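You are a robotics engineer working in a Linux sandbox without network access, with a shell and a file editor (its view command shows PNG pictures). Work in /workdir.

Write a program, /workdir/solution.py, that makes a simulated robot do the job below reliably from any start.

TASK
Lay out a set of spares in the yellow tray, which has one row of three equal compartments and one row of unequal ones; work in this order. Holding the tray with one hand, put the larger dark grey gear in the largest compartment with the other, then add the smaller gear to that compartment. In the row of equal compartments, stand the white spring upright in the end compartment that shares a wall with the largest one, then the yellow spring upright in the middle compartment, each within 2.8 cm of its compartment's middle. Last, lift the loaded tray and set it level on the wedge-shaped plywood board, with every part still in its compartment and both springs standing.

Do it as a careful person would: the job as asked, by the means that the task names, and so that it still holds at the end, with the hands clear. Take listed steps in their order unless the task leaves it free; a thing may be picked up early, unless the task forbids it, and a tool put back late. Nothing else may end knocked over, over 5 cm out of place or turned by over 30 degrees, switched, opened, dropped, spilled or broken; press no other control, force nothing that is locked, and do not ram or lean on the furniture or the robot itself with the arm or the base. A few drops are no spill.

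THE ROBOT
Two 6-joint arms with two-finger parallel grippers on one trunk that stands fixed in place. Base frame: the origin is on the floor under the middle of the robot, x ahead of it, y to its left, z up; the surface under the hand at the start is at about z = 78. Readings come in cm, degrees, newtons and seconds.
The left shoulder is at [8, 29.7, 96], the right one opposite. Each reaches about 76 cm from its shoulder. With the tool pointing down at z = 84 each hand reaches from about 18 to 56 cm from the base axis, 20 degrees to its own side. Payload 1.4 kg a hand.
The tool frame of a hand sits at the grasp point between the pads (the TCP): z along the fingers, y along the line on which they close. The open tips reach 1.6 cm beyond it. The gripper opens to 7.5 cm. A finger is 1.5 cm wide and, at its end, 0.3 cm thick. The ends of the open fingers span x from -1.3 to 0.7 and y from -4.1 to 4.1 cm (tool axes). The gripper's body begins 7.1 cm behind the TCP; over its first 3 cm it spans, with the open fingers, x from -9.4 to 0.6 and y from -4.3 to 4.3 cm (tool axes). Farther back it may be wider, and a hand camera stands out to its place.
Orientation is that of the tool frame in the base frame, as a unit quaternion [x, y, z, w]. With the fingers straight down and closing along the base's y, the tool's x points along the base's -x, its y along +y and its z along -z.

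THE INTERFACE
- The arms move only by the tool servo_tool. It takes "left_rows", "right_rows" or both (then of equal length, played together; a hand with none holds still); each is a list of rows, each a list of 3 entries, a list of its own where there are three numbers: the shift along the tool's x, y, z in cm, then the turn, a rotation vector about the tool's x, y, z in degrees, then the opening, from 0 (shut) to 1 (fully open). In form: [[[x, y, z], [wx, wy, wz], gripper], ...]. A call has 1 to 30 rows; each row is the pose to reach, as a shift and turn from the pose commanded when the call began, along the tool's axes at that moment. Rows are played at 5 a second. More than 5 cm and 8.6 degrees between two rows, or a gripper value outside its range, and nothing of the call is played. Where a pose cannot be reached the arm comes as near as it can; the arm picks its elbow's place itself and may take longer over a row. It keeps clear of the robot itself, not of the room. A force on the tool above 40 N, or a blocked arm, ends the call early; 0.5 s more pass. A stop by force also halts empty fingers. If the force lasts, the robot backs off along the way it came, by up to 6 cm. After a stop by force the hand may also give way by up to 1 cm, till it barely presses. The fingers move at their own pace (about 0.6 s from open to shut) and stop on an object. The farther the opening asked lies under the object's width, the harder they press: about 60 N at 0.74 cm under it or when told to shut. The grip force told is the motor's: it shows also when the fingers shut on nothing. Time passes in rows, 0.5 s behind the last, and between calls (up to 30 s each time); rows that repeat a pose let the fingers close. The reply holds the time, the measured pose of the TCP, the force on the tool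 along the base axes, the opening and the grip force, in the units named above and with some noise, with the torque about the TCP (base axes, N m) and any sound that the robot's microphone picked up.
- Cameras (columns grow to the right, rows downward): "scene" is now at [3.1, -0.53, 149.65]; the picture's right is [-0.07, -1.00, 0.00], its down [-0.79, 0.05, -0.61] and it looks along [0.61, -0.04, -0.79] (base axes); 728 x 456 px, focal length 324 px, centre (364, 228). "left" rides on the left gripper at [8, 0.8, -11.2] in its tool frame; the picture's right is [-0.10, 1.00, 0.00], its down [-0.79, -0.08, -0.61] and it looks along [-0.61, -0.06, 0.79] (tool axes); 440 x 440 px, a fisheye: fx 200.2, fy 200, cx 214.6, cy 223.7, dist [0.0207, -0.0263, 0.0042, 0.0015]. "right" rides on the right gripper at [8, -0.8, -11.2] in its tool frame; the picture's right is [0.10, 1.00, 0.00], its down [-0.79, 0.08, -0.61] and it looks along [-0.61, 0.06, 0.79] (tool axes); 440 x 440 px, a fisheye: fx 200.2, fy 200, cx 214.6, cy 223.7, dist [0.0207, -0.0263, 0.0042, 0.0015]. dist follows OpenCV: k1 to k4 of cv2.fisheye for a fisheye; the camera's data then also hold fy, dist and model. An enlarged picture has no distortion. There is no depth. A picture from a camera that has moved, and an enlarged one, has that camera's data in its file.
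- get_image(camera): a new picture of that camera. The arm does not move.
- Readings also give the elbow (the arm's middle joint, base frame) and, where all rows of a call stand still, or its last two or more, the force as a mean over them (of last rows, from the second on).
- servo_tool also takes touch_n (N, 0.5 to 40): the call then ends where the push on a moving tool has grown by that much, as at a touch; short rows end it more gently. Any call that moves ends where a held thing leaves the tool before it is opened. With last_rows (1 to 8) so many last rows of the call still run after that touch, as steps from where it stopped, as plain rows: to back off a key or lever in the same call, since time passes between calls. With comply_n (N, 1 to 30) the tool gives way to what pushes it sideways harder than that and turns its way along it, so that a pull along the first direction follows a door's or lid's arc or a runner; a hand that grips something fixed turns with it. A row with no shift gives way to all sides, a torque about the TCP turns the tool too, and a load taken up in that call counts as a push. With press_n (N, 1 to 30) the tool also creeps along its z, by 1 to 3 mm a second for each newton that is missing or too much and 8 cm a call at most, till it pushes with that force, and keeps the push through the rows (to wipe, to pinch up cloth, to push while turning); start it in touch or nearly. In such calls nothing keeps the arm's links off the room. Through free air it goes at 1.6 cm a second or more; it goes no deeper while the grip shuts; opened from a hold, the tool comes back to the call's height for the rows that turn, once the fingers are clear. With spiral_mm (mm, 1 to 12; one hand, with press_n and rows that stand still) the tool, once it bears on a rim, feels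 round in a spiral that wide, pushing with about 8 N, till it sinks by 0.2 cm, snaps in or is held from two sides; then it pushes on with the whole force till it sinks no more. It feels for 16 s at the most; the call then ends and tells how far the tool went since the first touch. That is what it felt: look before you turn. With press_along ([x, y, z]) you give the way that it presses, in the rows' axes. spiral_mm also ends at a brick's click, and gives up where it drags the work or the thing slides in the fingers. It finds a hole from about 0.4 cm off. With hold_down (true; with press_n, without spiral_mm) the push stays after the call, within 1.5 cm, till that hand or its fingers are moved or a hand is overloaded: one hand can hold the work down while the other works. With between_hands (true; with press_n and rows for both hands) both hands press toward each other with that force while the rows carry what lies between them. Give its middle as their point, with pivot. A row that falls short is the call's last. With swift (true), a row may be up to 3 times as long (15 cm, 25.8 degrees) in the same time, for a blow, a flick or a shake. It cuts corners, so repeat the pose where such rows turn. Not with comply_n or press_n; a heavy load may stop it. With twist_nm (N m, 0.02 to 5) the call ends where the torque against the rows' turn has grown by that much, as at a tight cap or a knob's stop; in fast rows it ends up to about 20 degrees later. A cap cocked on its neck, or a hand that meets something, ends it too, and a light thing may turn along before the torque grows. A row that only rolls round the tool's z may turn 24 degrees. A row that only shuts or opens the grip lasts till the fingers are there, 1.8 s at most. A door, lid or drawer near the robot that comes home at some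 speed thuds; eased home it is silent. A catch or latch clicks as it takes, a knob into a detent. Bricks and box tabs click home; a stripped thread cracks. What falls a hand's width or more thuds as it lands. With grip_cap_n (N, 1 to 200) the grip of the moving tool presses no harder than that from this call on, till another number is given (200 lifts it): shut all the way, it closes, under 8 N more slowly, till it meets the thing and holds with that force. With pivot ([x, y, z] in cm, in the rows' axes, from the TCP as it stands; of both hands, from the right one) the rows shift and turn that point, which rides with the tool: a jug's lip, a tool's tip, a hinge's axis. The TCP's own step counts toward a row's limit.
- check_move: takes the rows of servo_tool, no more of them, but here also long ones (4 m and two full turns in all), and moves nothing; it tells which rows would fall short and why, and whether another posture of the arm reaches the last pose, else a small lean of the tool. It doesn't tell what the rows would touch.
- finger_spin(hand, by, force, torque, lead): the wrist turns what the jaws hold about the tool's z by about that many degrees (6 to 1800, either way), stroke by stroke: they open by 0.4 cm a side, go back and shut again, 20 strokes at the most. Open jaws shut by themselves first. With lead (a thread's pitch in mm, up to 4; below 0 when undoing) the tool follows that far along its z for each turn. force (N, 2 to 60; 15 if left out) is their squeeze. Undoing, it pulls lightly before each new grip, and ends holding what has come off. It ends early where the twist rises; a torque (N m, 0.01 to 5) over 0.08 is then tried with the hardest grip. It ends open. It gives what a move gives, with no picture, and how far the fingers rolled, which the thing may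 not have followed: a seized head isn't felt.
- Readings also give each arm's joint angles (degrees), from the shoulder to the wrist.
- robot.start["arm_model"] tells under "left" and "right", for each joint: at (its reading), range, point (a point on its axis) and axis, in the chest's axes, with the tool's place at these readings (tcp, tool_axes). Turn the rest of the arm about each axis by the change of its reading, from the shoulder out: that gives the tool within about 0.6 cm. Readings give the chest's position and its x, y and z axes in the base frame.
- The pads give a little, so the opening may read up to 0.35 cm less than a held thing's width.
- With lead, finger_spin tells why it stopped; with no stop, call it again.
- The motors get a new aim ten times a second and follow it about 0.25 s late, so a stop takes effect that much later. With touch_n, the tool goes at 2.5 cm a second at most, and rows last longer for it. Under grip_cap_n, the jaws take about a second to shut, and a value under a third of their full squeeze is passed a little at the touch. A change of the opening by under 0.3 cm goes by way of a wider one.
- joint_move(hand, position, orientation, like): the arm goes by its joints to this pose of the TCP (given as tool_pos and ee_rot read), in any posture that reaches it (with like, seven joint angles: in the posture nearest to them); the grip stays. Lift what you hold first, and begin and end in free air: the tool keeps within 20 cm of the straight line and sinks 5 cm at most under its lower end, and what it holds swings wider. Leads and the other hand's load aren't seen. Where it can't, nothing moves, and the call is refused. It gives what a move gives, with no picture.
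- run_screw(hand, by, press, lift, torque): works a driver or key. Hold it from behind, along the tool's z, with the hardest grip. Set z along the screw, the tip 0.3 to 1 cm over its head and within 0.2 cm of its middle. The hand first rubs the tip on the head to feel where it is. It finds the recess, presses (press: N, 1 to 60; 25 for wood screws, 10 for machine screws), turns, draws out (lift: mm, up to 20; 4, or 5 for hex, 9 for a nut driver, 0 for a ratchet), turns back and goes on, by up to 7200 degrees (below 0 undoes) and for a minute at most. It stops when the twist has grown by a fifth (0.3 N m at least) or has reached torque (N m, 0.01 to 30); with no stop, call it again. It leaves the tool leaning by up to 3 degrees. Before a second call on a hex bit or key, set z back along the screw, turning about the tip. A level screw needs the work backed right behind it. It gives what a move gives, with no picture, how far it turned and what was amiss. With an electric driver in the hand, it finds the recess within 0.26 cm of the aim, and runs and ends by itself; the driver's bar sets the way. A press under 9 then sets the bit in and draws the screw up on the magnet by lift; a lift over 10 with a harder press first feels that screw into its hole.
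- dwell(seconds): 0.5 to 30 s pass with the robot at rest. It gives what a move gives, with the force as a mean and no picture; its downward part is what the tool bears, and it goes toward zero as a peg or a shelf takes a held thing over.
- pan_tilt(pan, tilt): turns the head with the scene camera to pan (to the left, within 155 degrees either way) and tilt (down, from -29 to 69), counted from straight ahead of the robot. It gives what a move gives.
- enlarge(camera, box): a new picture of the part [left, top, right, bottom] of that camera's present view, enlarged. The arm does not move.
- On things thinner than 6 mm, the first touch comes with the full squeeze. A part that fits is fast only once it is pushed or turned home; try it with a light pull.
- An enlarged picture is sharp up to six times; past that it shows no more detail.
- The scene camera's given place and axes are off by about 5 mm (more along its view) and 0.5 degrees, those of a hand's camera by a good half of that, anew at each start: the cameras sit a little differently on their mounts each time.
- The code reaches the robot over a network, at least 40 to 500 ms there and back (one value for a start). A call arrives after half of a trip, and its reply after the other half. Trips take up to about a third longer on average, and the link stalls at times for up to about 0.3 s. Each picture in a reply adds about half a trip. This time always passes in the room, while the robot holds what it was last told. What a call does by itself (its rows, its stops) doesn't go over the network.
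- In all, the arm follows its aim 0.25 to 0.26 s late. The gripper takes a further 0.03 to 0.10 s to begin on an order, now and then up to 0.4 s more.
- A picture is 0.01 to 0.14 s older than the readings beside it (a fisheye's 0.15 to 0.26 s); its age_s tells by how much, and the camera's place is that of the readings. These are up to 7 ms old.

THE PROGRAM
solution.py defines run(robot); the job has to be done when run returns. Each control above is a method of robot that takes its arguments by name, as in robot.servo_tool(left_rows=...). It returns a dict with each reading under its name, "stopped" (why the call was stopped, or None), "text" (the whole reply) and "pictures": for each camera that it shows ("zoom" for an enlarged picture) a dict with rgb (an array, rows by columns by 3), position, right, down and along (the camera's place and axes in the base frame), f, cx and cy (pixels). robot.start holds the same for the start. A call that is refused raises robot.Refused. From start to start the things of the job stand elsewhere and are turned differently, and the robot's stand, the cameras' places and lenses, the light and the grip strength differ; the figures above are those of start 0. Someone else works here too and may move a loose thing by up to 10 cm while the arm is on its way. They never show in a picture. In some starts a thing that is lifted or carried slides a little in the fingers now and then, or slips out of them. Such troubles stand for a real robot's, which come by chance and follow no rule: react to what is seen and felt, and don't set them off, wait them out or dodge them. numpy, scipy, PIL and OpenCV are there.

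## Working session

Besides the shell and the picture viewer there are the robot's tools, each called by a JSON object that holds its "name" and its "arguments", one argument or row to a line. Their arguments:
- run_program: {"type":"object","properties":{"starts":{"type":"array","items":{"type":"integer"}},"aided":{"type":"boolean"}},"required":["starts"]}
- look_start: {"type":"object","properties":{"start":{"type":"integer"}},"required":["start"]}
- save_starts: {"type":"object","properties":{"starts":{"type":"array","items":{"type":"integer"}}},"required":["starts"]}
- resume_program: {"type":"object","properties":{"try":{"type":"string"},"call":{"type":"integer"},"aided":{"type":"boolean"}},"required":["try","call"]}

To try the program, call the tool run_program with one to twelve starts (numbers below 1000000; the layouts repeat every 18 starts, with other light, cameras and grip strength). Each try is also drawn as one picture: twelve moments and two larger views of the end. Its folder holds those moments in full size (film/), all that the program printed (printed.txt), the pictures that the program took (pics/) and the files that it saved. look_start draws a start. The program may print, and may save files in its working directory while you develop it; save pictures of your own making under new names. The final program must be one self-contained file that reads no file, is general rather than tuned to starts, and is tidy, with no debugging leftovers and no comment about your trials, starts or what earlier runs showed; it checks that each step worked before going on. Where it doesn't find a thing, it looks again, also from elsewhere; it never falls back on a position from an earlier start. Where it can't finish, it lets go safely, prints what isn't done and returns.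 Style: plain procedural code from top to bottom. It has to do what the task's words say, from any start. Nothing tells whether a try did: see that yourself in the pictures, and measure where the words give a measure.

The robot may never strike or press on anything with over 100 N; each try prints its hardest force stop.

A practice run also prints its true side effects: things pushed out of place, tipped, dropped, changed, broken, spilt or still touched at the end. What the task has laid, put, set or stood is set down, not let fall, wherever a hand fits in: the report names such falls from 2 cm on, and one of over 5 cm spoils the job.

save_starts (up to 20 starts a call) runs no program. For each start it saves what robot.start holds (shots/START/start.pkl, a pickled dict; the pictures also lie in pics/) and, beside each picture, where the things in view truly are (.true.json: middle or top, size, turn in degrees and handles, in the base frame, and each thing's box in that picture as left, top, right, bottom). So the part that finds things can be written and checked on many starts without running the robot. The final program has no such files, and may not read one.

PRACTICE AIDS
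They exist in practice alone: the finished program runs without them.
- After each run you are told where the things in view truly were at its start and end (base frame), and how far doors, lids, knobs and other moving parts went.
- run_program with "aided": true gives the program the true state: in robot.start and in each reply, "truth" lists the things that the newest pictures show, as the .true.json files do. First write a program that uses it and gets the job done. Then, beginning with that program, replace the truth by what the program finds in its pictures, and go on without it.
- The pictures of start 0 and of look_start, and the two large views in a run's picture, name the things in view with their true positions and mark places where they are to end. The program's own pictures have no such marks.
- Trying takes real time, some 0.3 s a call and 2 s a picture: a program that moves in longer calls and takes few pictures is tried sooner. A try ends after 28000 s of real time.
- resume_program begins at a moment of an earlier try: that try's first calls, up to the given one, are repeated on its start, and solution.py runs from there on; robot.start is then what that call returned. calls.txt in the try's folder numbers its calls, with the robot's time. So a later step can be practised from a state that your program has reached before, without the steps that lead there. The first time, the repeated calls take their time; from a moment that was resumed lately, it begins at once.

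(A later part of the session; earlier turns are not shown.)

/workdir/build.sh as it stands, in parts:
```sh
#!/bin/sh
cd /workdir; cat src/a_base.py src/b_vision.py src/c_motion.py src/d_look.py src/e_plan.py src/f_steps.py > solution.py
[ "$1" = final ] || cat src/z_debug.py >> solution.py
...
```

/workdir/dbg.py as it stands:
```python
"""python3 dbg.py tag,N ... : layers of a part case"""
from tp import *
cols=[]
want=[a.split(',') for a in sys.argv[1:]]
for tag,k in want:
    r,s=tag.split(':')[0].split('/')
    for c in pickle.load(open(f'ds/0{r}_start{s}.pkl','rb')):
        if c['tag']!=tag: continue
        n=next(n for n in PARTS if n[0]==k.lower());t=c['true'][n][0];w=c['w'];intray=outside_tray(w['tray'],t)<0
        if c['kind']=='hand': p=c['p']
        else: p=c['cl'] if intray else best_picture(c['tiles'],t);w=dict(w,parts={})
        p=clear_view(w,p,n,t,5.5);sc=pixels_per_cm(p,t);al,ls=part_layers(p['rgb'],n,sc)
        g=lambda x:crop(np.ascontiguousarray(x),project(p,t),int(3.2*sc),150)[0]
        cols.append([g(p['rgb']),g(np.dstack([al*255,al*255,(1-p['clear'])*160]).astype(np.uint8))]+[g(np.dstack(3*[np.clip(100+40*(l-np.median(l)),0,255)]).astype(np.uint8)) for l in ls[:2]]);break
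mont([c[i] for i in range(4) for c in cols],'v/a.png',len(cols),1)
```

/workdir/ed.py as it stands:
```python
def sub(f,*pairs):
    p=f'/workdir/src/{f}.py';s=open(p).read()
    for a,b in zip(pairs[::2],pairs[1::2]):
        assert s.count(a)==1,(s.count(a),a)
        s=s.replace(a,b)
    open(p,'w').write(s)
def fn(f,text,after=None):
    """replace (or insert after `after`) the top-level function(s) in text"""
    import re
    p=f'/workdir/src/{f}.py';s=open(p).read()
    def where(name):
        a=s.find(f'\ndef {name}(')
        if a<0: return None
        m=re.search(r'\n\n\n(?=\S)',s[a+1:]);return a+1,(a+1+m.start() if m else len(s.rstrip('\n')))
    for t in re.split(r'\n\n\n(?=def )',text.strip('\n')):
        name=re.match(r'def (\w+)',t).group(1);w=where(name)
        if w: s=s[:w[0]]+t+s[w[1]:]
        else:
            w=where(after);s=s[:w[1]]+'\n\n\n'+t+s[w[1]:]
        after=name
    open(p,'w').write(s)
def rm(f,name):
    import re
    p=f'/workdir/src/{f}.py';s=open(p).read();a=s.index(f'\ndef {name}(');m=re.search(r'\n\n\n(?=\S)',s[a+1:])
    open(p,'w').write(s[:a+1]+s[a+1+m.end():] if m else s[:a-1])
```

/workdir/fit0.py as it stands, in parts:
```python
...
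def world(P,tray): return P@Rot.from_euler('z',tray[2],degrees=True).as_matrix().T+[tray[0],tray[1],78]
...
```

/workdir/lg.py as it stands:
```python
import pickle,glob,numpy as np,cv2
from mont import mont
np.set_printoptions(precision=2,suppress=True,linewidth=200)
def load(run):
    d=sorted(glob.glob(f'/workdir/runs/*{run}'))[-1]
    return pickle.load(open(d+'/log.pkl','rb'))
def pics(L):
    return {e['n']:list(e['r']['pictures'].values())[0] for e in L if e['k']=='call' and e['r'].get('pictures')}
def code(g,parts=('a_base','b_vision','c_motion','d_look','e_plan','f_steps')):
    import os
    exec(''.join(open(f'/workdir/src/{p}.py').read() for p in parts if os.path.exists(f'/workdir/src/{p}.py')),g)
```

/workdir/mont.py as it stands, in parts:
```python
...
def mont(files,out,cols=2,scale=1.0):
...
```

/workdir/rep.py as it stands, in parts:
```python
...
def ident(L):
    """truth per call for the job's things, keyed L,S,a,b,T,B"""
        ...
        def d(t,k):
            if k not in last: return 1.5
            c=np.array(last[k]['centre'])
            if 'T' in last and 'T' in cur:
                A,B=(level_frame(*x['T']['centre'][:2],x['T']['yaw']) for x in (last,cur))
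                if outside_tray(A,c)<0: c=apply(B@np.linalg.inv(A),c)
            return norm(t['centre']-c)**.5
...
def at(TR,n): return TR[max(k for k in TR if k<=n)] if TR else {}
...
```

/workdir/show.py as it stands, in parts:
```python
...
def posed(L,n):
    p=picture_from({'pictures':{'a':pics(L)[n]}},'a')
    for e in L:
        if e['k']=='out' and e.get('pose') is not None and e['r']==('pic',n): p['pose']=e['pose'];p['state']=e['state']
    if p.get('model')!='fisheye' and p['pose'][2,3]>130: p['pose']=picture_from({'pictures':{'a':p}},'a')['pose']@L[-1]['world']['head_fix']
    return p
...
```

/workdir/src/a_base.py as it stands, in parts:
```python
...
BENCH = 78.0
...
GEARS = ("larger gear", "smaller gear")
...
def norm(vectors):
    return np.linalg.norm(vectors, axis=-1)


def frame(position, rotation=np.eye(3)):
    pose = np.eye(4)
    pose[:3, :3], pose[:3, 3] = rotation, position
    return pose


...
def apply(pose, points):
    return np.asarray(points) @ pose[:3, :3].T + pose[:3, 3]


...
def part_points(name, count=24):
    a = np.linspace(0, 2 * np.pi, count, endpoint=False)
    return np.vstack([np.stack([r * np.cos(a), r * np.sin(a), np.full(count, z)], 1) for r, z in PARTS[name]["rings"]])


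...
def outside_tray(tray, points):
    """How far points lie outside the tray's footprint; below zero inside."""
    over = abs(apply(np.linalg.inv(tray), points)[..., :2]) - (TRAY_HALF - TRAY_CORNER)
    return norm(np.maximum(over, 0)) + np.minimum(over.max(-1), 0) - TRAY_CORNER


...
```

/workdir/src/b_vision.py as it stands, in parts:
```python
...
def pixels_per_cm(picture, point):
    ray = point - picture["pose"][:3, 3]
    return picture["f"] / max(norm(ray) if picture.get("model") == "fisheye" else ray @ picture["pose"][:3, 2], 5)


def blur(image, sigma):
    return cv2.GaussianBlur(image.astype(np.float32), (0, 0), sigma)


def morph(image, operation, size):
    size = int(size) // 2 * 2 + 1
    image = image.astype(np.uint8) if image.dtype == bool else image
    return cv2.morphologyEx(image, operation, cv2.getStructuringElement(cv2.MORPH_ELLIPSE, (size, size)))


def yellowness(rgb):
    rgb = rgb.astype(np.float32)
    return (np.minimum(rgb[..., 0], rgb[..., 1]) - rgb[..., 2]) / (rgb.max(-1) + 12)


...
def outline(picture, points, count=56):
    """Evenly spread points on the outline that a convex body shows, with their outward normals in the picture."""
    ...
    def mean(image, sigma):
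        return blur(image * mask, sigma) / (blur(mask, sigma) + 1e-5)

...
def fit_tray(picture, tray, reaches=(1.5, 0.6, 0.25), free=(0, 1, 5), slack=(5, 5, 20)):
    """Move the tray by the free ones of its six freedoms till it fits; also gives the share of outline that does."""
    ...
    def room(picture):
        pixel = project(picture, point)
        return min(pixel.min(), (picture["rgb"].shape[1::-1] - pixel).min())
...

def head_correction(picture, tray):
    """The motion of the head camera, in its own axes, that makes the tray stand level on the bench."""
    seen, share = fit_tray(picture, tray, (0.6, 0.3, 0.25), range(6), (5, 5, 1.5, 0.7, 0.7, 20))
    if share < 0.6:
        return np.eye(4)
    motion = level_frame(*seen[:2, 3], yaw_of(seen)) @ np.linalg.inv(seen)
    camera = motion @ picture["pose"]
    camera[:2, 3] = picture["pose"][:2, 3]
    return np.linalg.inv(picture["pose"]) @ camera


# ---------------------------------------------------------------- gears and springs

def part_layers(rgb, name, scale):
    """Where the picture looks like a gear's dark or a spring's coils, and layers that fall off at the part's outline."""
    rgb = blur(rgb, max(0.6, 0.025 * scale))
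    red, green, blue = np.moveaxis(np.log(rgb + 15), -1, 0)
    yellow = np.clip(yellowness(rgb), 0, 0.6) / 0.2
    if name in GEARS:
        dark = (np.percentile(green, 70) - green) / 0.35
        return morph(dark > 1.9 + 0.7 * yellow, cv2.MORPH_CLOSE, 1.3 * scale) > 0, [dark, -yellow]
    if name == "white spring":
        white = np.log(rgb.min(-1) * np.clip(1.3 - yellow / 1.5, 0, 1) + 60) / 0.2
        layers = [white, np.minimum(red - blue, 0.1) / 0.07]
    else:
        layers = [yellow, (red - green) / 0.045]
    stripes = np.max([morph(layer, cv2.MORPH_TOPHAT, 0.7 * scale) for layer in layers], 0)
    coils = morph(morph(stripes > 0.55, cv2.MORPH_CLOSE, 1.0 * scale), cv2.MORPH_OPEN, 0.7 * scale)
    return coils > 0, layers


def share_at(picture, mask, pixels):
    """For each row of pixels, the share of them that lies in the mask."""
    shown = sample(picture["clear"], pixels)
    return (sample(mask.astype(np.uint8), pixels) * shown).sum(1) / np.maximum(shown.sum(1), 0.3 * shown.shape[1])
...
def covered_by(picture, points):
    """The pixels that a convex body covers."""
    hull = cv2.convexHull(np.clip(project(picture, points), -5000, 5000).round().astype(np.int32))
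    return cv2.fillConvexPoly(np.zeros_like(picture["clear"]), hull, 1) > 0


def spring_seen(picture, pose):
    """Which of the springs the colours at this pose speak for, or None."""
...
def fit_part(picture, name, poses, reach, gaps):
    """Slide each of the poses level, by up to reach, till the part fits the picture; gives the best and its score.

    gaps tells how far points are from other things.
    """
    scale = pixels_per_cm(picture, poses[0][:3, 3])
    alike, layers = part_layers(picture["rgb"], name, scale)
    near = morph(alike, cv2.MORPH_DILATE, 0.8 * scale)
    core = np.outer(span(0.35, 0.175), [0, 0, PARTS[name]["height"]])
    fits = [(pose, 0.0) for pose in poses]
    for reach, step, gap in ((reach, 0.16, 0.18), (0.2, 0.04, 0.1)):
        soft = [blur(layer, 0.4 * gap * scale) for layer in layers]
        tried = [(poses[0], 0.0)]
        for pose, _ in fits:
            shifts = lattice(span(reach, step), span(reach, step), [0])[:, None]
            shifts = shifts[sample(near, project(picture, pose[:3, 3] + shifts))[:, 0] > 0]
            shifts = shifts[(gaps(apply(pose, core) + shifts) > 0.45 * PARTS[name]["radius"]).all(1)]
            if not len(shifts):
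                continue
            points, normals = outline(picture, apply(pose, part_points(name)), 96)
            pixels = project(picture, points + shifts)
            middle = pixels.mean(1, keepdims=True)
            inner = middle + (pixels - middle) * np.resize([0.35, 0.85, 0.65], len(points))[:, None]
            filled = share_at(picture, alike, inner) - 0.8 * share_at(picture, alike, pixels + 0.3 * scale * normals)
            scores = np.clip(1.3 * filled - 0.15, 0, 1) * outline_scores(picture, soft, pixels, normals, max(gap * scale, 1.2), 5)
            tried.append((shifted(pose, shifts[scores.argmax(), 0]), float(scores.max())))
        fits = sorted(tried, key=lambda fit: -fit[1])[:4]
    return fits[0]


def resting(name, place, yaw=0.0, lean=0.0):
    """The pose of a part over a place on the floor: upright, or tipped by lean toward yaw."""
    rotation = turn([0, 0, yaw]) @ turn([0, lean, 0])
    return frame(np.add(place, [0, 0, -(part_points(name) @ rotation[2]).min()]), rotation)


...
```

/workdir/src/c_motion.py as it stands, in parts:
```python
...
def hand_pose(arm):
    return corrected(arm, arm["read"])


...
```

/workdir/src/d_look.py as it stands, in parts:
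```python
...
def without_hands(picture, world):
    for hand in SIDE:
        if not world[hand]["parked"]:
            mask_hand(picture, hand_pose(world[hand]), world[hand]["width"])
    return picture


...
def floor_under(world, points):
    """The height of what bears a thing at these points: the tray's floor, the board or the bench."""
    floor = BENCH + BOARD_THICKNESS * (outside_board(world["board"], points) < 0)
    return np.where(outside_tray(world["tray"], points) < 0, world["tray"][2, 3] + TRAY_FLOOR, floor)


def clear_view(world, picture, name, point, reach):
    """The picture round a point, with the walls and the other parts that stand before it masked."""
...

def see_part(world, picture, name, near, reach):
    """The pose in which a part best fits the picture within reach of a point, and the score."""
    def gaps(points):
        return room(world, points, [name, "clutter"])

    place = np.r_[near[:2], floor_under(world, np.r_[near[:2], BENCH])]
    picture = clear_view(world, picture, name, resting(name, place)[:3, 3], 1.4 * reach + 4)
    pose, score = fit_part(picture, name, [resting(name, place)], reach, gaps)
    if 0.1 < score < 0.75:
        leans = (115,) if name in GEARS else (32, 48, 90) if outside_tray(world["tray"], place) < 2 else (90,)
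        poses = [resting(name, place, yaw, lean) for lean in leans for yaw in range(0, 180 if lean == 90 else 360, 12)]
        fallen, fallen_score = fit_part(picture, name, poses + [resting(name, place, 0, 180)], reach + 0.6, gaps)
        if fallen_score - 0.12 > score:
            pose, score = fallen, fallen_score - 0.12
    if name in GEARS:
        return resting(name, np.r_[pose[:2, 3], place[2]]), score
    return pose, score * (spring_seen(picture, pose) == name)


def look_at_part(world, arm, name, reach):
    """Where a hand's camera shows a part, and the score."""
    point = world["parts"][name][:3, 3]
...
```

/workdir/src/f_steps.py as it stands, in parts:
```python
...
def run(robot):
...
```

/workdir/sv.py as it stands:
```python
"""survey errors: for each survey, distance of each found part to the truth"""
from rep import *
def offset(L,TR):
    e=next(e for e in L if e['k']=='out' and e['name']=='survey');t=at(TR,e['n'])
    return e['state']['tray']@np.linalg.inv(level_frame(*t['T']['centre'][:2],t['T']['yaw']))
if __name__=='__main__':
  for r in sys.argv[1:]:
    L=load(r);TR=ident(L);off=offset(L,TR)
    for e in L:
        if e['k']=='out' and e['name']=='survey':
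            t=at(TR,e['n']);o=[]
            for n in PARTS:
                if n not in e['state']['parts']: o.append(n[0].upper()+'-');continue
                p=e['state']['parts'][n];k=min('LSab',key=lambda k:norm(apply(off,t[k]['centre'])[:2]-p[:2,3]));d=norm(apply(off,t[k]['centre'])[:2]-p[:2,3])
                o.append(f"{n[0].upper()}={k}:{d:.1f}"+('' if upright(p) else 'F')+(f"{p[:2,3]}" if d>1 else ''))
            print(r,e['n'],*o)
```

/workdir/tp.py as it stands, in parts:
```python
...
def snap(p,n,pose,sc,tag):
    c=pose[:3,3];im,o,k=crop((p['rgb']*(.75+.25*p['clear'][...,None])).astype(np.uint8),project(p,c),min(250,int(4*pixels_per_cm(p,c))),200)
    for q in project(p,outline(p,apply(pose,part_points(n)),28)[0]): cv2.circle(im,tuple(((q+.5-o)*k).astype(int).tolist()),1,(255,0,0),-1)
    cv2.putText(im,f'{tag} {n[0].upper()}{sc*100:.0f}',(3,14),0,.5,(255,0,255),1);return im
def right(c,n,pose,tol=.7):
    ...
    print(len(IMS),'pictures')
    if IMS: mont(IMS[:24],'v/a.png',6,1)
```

View /workdir/v/a.png

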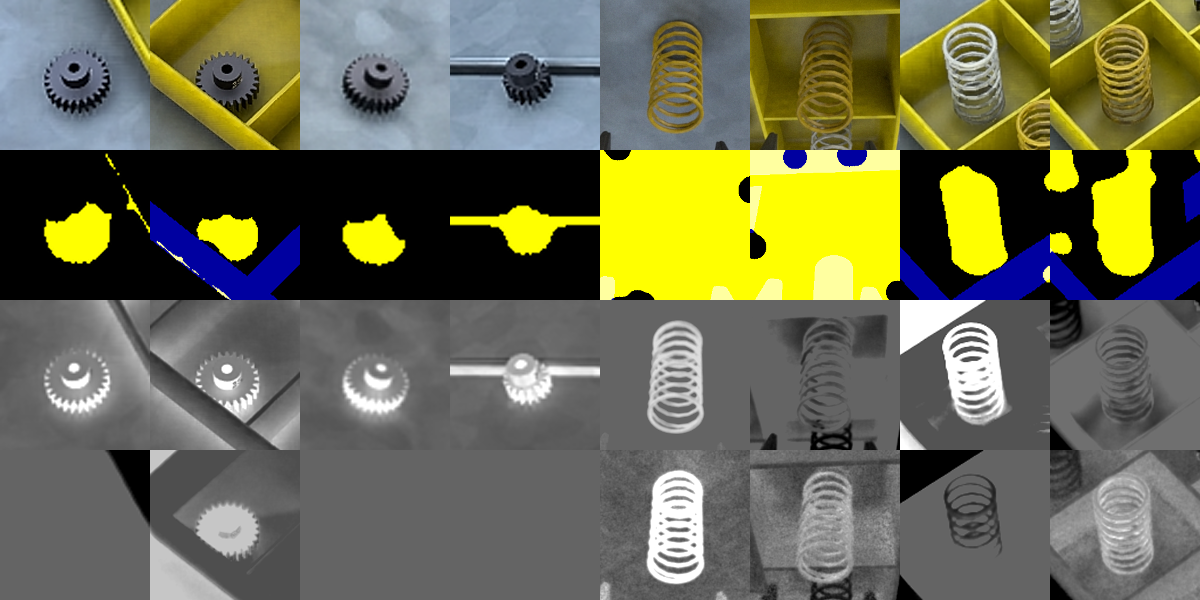

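```bash
cd /workdir && cat > e1.py <<'E'
from ed import *
fn('b_vision','''
def standing_out(layer, size):
    """How far what is narrower than size rises over its surroundings, less the picture's grain."""
    rise = cv2.morphologyEx(layer, cv2.MORPH_TOPHAT, np.ones((int(size) // 2 * 2 + 1,) * 2, np.uint8))
    return rise - 1.8 * np.percentile(rise, 35)
''',after='head_correction')
s=open('src/b_vision.py').read();h='# ---------------------------------------------------------------- gears and springs\n\n'
s=s.replace(h,'').replace('def standing_out',h+'def standing_out');open('src/b_vision.py','w').write(s)
fn('b_vision','''
def part_layers(rgb, name, scale):
    """Where the picture looks like a gear's steel or a spring's coils, and layers that fall off at the part's outline."""
    rgb = blur(rgb, max(0.7, 0.035 * scale))
    red, green, blue = np.moveaxis(np.log(rgb + 15), -1, 0)
    yellow = np.clip(yellowness(rgb), 0, 0.6) / 0.2
    if name in GEARS:
        light = np.maximum(red, green)
        dark = (np.percentile(light, 70) - light) / 0.35
        violet = blur(np.maximum((red + blue) / 2 - green, -0.1), 0.06 * scale) / 0.04
        steel = (dark > 1.9 + 0.7 * yellow) | (standing_out(violet, 3.2 * scale) > 0.6) & (dark > 0.3)
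        steel = morph(morph(steel, cv2.MORPH_OPEN, 0.15 * scale), cv2.MORPH_CLOSE, 0.9 * scale)
        return morph(steel, cv2.MORPH_OPEN, 0.6 * scale) > 0, [dark, violet, -yellow]
    if name == "white spring":
        white = np.log(rgb.min(-1) * np.clip(1.3 - yellow / 1.5, 0, 1) + 60) / 0.2
        layers = [white, np.minimum(red - blue, 0.1) / 0.07]
    else:
        layers = [yellow, (red - green) / 0.045]
    wire = np.max([standing_out(layer, 0.6 * scale) for layer in layers], 0) > 0.5
    return morph(morph(wire, cv2.MORPH_CLOSE, scale), cv2.MORPH_OPEN, 0.7 * scale) > 0, layers
''')
fn('d_look','''
def see_part(world, picture, name, near, reach):
    """The pose in which a part best fits the picture within reach of a point, and the score."""
    def gaps(points):
        return room(world, points, [name, "clutter"])

    place = np.r_[near[:2], floor_under(world, np.r_[near[:2], BENCH])]
    view = clear_view(world, picture, name, resting(name, place)[:3, 3], 1.4 * reach + 4)
    pose, score = fit_part(view, name, [resting(name, place)], reach, gaps)
    if 0.02 < score < 0.75:
        leans = (115,) if name in GEARS else (32, 48, 90) if outside_tray(world["tray"], place) < 2 else (90,)
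        poses = [resting(name, place, yaw, lean) for lean in leans for yaw in range(0, 180 if lean == 90 else 360, 12)]
        fallen, fallen_score = fit_part(view, name, poses + [resting(name, place, 0, 180)], reach + 0.6, gaps)
        if 0.82 * fallen_score > score:
            pose, score = fallen, 0.82 * fallen_score
    if reach > 1 and score > 0.2:
        return see_part(world, picture, name, pose[:3, 3], 0.8)
    if name in GEARS:
        return resting(name, np.r_[pose[:2, 3], place[2]]), score
    return pose, score * (spring_seen(view, pose) == name)
''')
E
python3 e1.py;python3 tp.py sh
```

```text
hand larger gear true 0 0 58 76 80 86 87 88 | false 46 15 5 0 0 0 0
hand smaller gear true 0 0 66 72 86 88 88 89 | false 51 28 14 10
hand white spring true 0 69 71 79 80 85 90 90 | false
hand yellow spring true 70 72 74 100 100 100 100 100 | false
head larger gear true 81 81 82 83 84 84 84 85 | false 80 61 61 61 58 57 55 51
head smaller gear true 76 80 80 85 86 87 89 90 | false 90 90 88 82 78 77 76 75
head white spring true 68 69 85 85 85 86 87 88 | false 33 24 23 17 17 16 16 16
head yellow spring true 65 67 68 70 71 94 98 98 | false 56 18 16 15 14 13 12 9
cpu 6.8 11.3
44 pictures
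```

View /workdir/v/a.png

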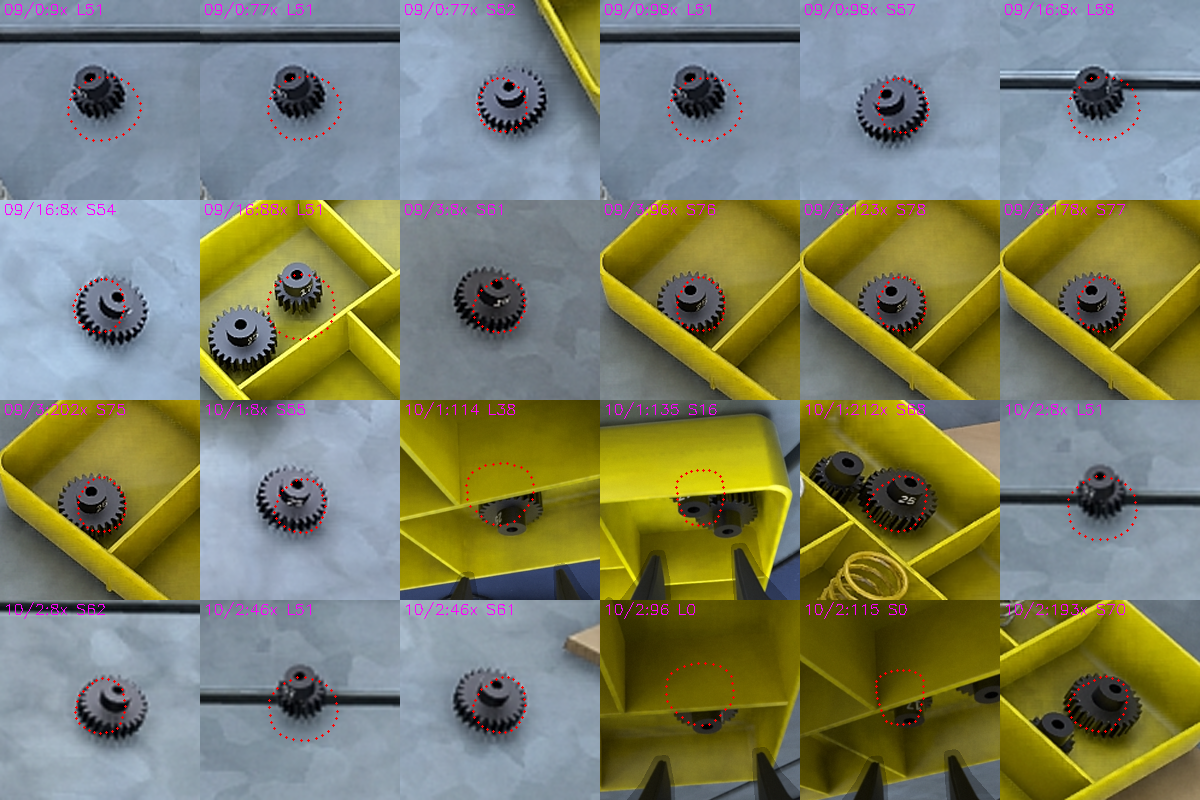

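```bash
cd /workdir && python3 - <<'E'
from ed import *
sub('b_vision','pixels + 0.3 * scale * normals)','pixels + halo * scale * normals)','''    fits = [(pose, 0.0) for pose in poses]
''','''    halo = 0.15 if name in GEARS else 0.3
    fits = [(pose, 0.0) for pose in poses]
''')
s=open('tp.py').read()
s=s.replace("(255,0,255),1);return im","(255,0,255),1);return (sc if tag[-1]=='x' else 1.1-sc),tag.split(':')[0]+n+str(tag[-1]=='x'),im")
s=s.replace("    if IMS: mont(IMS[:24],'v/a.png',6,1)","    D={}\n    for sc,k,im in sorted(IMS,key=lambda x:-x[0]): D.setdefault(k,im)\n    if D: mont(list(D.values())[:18],'v/a.png',6,1)")
open('tp.py','w').write(s)
E
python3 tp.py sh
```

```text
hand larger gear true 0 0 58 76 80 85 86 87 | false 43 15 5 0 0 0 0
hand smaller gear true 0 0 66 70 86 88 88 88 | false 49 26 14 10
hand white spring true 0 69 71 79 80 85 90 90 | false
hand yellow spring true 70 72 74 100 100 100 100 100 | false
head larger gear true 81 81 82 83 84 84 84 85 | false 80 61 61 60 58 57 55 51
head smaller gear true 75 80 80 83 85 87 89 90 | false 90 88 85 80 74 73 72 67
head white spring true 68 69 85 85 85 86 87 88 | false 33 24 23 17 17 16 16 16
head yellow spring true 65 67 68 70 71 94 98 98 | false 56 18 16 15 14 13 12 9
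cpu 6.4 10.4
32 pictures
```

View /workdir/v/a.png

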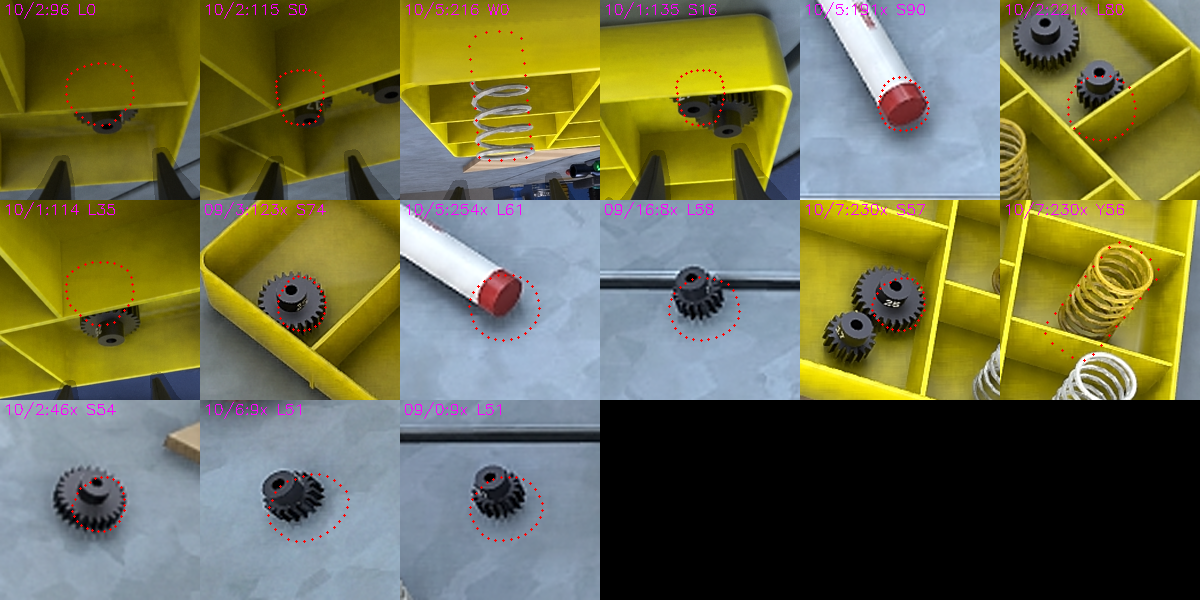

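```bash
cd /workdir && cat > e1.py <<'E'
from ed import *
fn('b_vision','''
def colours_agree(picture, name, pose):
    """Whether the colours within the outline of a part at this pose are that part's."""
    rgb, shown = picture["rgb"], picture["clear"] > 0
    inside = covered_by(picture, apply(pose, part_points(name)))
    around = (morph(inside, cv2.MORPH_DILATE, 1.6 * pixels_per_cm(picture, pose[:3, 3])) > 0) & ~inside
    inside, around = rgb[inside & shown], rgb[around & shown]
    if not len(inside) or not len(around):
        return False
    usual = np.percentile(rgb[..., 0], 70)
    darkest, whitest = np.percentile(inside[:, 0], 15) / usual, np.percentile(inside.min(-1), 85) / usual
    if name in GEARS:
        return darkest < 0.36 and np.median((inside[:, 0] + 15.0) / (inside[:, 1] + 15.0)) < 1.2
    yellow = (yellowness(inside) < 0.3).mean() < 0.1 + 0.75 * (yellowness(around) < 0.3).mean()
    return yellow if name == "yellow spring" else not yellow and darkest + whitest > 1.2
''',after='spring_seen')
rm('b_vision','spring_seen')
sub('d_look','''    if name in GEARS:
        return resting(name, np.r_[pose[:2, 3], place[2]]), score
    return pose, score * (spring_seen(view, pose) == name)
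''','''    score *= colours_agree(view, name, pose)
    return resting(name, np.r_[pose[:2, 3], place[2]]) if name in GEARS else pose, score
''')
E
python3 e1.py;python3 tp.py sh
cat > sl.py <<'E'
"""true motion of held things relative to the hand: python3 sl.py run..."""
from rep import *
for r in sys.argv[1:]:
    r=os.path.basename(r);L=load(r);TR=ident(L);held={};out=[]
    for e in L:
        if e['k']!='call' or e['name']!='servo_tool': continue
        h='left' if 'left_rows' in e['kw'] else 'right';R=e['r'];t=at(TR,e['n'])
        H=frame(R[h+'_tool_pos'],Rotation.from_quat(R[h+'_ee_rot']).as_matrix())
        if e['kw'][h+'_rows'][-1][2]==0:
            if h not in held:
                k='T' if R[h+'_gripper_width']<.5 else min('LSab',key=lambda k:norm(t[k]['centre']-H[:3,3]))
                held[h]=[k,apply(np.linalg.inv(H),t[k]['centre']),[],e['n'],0]
            k,c0,o,_,_=held[h];d=t[k]['centre']-apply(H,c0)
            o.append(f"{norm(d[:2]):.1f},{d[2]:.1f}"+(f",t{t[k]['tilt']}" if t[k]['tilt'] else '')+('!' if R['stopped'] else ''))
            held[h][4]=max(held[h][4],norm(d)/(2 if k=='T' else 1),t[k]['tilt']/8)
        elif h in held:
            k,_,o,n,m=held.pop(h)
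            if m>.45: print(r,k,h[0],n,*o[1:])
E
python3 sl.py runs/009* runs/010*
```

```text
hand larger gear true 0 0 58 76 80 85 86 87 | false 0 0 0 0 0 0 0
hand smaller gear true 0 0 66 70 86 88 88 88 | false 0 0 0 0
hand white spring true 0 69 71 79 80 85 90 90 | false
hand yellow spring true 70 72 74 100 100 100 100 100 | false
head larger gear true 81 81 82 83 84 84 84 85 | false 80 61 60 58 51 51 51 50
head smaller gear true 75 80 80 83 85 87 89 90 | false 74 73 72 67 57 56 54 54
head white spring true 68 69 85 85 85 86 87 88 | false 33 24 23 17 17 16 16 16
head yellow spring true 65 67 68 70 71 94 98 98 | false 56 18 16 15 14 13 9 8
cpu 6.1 11.3
23 pictures
009_start0 L l 58 0.2,-0.1,t1 8.3,-4.5! 7.5,-3.7 7.9,-3.5 7.8,-0.3
009_start16 L r 23 0.1,-0.1 0.3,-0.8,t2 0.3,-0.7,t1 0.2,-0.7 0.1,-0.6,t1
009_start16 S l 63 0.3,-0.2,t1 0.8,-0.2,t2 0.9,-0.1,t1 0.7,-0.1,t1 0.6,-0.1,t1
009_start16 a l 106 0.0,-0.1 0.8,-0.1,t1 0.8,-0.1 0.7,0.0 0.6,0.0
009_start16 b l 121 0.2,-0.2,t1 0.7,-0.2,t1 0.7,-0.2 0.8,-0.2,t1 0.5,-0.2
009_start3 T r 24 0.1,-0.1,t2 0.1,-0.1 0.9,-0.0,t1 1.1,-0.1,t1 1.2,-0.1 1.3,-0.1,t1
009_start3 L r 44 0.3,-0.2,t1 1.0,-0.6,t2 1.0,-0.7,t1 0.9,-0.6,t1 0.8,-0.6,t1
010_start1 T r 23 0.1,-0.1,t2 0.0,-0.1 0.6,-0.8,t5 0.6,-0.7,t4 0.5,-0.8,t4
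010_start1 L r 42 0.2,-0.1,t1 0.8,-0.3,t1 0.8,-0.4 0.6,-0.4 0.7,-0.4
010_start1 L l 71 0.1,-4.3! 30.2,-18.3
010_start1 T r 193 0.1,-0.2,t2 0.4,-0.1,t2 1.0,0.2,t4 1.0,0.2,t4 1.1,0.2,t1 0.9,0.2
010_start2 L r 57 0.3,-0.0,t2 0.9,-0.2,t1 0.9,-0.2,t1 0.7,-0.2,t1 0.7,-0.1
010_start2 L l 85 0.1,-0.1,t1 0.6,-0.3,t1 0.6,-0.3,t1 0.5,-0.2,t1 0.5,-0.2,t1
010_start2 S l 104 0.1,-0.1,t1 1.0,0.1 1.0,0.1 0.9,0.1,t1 0.8,0.1,t1
010_start2 a l 132 0.1,-0.1,t2 1.3,0.2,t2 1.3,0.3,t1 1.3,0.3,t1 1.4,0.3,t1
010_start5 L r 52 1.5,-4.8 64.0,-4.6 71.3,-3.1 72.8,-5.0 72.8,-2.3 72.8,-0.7
010_start5 L r 105 0.0,-0.1 1.0,-0.3,t1 1.3,-0.3,t1 1.3,-0.3,t1 1.4,-0.3,t1
010_start5 L l 135 0.2,-0.0,t4 0.2,-0.2,t1 0.2,-0.2,t1 0.2,-0.1,t1 0.1,-0.1,t2
010_start5 S l 154 0.0,-0.2,t1 0.6,-0.1,t1 0.7,-0.1,t1 0.4,-0.0 0.4,-0.0
010_start5 a l 182 0.0,-1.3,t90!
010_start5 a l 202 0.3,-0.3,t90 0.7,-0.2,t51 0.1,-0.0,t10 0.1,0.0,t10 0.2,-0.2,t9 0.3,-0.1,t8 0.4,-0.1,t7
010_start6 T l 28 0.1,-0.1,t2 0.0,-0.1 0.5,-0.5,t4 0.5,-0.5,t4 0.6,-0.5,t4 0.4,-0.5,t3
010_start7 T l 29 0.1,-0.1,t1 0.1,-0.1,t2 0.9,0.1,t1 0.9,0.3,t1 0.8,0.2 0.9,0.3
010_start7 L l 64 0.3,-3.7! 38.1,-18.2
010_start7 L l 118 0.2,-0.1,t2 0.9,0.3,t1 0.7,0.3,t1 0.8,0.3,t1 0.8,0.2,t1
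010_start7 S l 139 0.3,-0.2,t1 0.6,-0.1,t1 0.6,-0.2 0.4,-0.2 0.5,-0.2,t1
010_start7 a l 167 0.3,-0.0 0.6,-0.2,t2 0.3,-0.4,t1 0.5,-0.3,t2 0.4,-0.2,t2
010_start7 b l 189 0.1,-0.1,t2 0.4,-0.4,t1 0.4,-0.4 0.4,-0.4,t1 0.4,-0.3,t1
```

```bash
cd /workdir && cat > sl.py <<'E'
"""true pose of held things vs. the program's belief at each hand look: python3 sl.py run..."""
from rep import *
from sv import offset
for r in sys.argv[1:]:
    r=os.path.basename(r);L=load(r);TR=ident(L);off=offset(L,TR);o=[]
    for e in L:
        if e['k']=='out' and e['name']=='hand_look':
            a=e['state'][e['a'][1]]
            if not a['holds']: continue
            t=at(TR,e['n']);H=hand_pose(a);B=H@a['in_hand'];c=B[:3,3]+(B[:3,2]*1.52 if a['holds']=='tray' else 0)
            k='T' if a['holds']=='tray' else min('LSab',key=lambda k:norm(t[k]['centre']-c))
            d=(apply(off,t[k]['centre'])-c)@H[:3,:3]
            if norm(d)>.33 or 3<t[k]['tilt']<177: o.append(f"{k}{e['n']}{d.round(1)}t{t[k]['tilt']}/{np.degrees(np.arccos(abs(B[2,2]))):.0f}")
    print(r,*o)
E
python3 sl.py runs/009* runs/010*; python3 dbg.py 10/5:216,W 10/2:96,L
```

```text
009_start0 L62[ 3.4 -6.7  3.1]t0/1 L65[ 2.3 -7.1 -0.1]t0/1
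009_start16
009_start3 T106[-0.1 -0.3 -0.1]t0/0
010_start1 T29[0.3 0.2 0.1]t5/1 T197[ 0.1 -0.1 -0.3]t2/2 T200[ 0.   0.  -0.1]t4/3
010_start2 T26[ 0.2  0.1 -0.3]t0/0 T29[ 0.4  0.1 -0.3]t0/0 T31[ 0.4 -0.3 -0.2]t1/1 T77[ 0.1 -0.3 -0.3]t1/0 T178[ 0.  -0.4 -0.2]t0/0
010_start4
010_start5 T30[-0.1 -0.3 -0.1]t0/0 a56[-3.2 -0.3  7.5]t90/2 a59[-3.7 -3.3  4.1]t90/0 T73[-0.  -0.2 -0.4]t1/1 a207[-0.3  0.2  0.3]t10/2 a211[-0.2  0.2  0.3]t8/0 T232[-0.1 -0.4 -0. ]t0/0
010_start6 T35[-0.2 -0.1  0.3]t4/0
010_start7 T30[-0.1 -0.3 -0.1]t0/0 T85[ 0.1 -0.3 -0.2]t1/0 T218[-0.1 -0.1  0.3]t3/2
```

View /workdir/v/a.png

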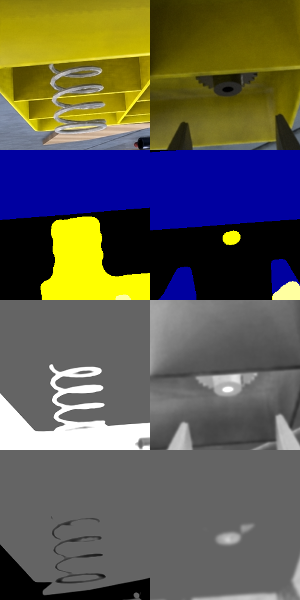

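```bash
cd /workdir && cat > t7.py <<'E'
from show import *
from sv import offset
c=[c for c in pickle.load(open('ds/010_start5.pkl','rb')) if c['tag']=='10/5:216'][0]
g=see_part.__globals__;f=g['fit_part'];g['fit_part']=lambda *a:(print(f(*a)[1]),f(*a))[1]
print(see_part(c['w'],c['p'],c['name'],*c['args'])[1],c['true'][c['name']],c['args']);g['fit_part']=f
tl=lambda p:np.degrees(np.arccos(min(1,p[2,2])))
for r in sorted(glob.glob('runs/009*')+glob.glob('runs/010*')):
    L=load(r[5:]);TR=ident(L);off=offset(L,TR)
    for i,e in enumerate(L):
        if e['k']=='out' and e['name']=='see_held_tray':
            a=e['state'][e['a'][1]];w=dict(L[-1]['world'],**e['state']);B=hand_pose(a)@a['in_hand'];t=at(TR,e['n'])['T'];o=[]
            ps=[without_hands(posed(L,n),w) for n in (e['n'],e['n']+1) if n in pics(L)]
            for p in ps:
                T,s=fit_tray(p,B,(1.5,.7,.35,.25),range(6),(.5,.5,.5,8,8,8))
                o.append(f"t{tl(T):.0f} s{s:.2f} d{(T[:3,3]+T[:3,2]*1.52-apply(off,t['centre'])).round(1)}")
            print(r[5:],e['n'],'true',t['tilt'],f'belief {tl(B):.0f}',*o)
E
python3 t7.py
```

```text
0.5782004232445334
0.6039820011787551
0.5782004232445334 (array([47.83,  1.12, 80.6 ]), 0) [array([47.44,  1.23, 80.6 ]), 0.8]
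009_start0 32 true 0 belief 0 t0 s0.54 d[-0.   0.   0.1]
009_start0 35 true 1 belief 1 t1 s0.55 d[-0.1  0.   0. ] t1 s0.74 d[ 0.   0.  -0.1]
009_start16 144 true 1 belief 0 t1 s0.83 d[-0.1  0.   0.2]
009_start16 146 true 2 belief 2 t2 s0.81 d[-0.1  0.1  0.2] t2 s0.84 d[ 0.1 -0.1 -0.1]
009_start3 28 true 0 belief 1 t1 s0.58 d[-0.1  0.   0. ]
009_start3 31 true 1 belief 1 t1 s0.59 d[-0.  -0.1  0. ] t1 s0.60 d[ 0.  -0.1 -0.1]
010_start1 27 true 0 belief 0 t0 s0.76 d[-0.2  0.1  0.1]
010_start1 29 true 5 belief 1 t4 s0.81 d[-0.2 -0.1  0.2] t5 s0.62 d[ 0.  -0.   0.1]
010_start1 197 true 2 belief 2 t2 s0.68 d[-0.1 -0.   0.1]
010_start1 200 true 4 belief 3 t4 s0.57 d[-0.4  0.1  0.1] t2 s0.48 d[ 1.5 -1.2 -1.9]
010_start2 29 true 0 belief 0 t0 s0.62 d[0.1 0.  0.1]
010_start2 31 true 1 belief 1 t1 s0.60 d[-0.3  0.3  0.2] t1 s0.68 d[ 0.1  0.  -0.1]
010_start2 178 true 0 belief 0 t1 s0.56 d[0.  0.1 0. ]
010_start2 181 true 3 belief 2 t3 s0.51 d[-0.2  0.  -0. ] t3 s0.57 d[-0.3  0.1  0.1]
010_start2 206 true 1 belief 0 t3 s0.54 d[-0.1  0.  -0. ]
010_start2 209 true 2 belief 3 t2 s0.56 d[-0.1 -0.   0.1] t2 s0.78 d[ 0.1  0.  -0.2]
010_start5 33 true 1 belief 1 t1 s0.69 d[-0.1  0.   0.1]
010_start5 36 true 0 belief 0 t1 s0.75 d[-0.1 -0.1  0.1] t2 s0.60 d[-0.  -0.1 -0.1]
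010_start6 32 true 0 belief 0 t0 s0.85 d[-0.1 -0.   0. ]
010_start6 35 true 4 belief 0 t4 s0.88 d[-0.2 -0.   0. ] t4 s0.77 d[-0.1 -0.  -0.1]
010_start7 33 true 2 belief 2 t2 s0.79 d[-0.1 -0.   0.1]
010_start7 36 true 1 belief 1 t1 s0.70 d[-0.  -0.1  0. ] t1 s0.76 d[ 0.2  0.  -0.3]
010_start7 216 true 3 belief 1 t3 s0.65 d[-0.  -0.   0.1]
010_start7 218 true 3 belief 2 t3 s0.65 d[-0.2  0.1  0.2] t4 s0.88 d[ 0.  -0.  -0.1]
```

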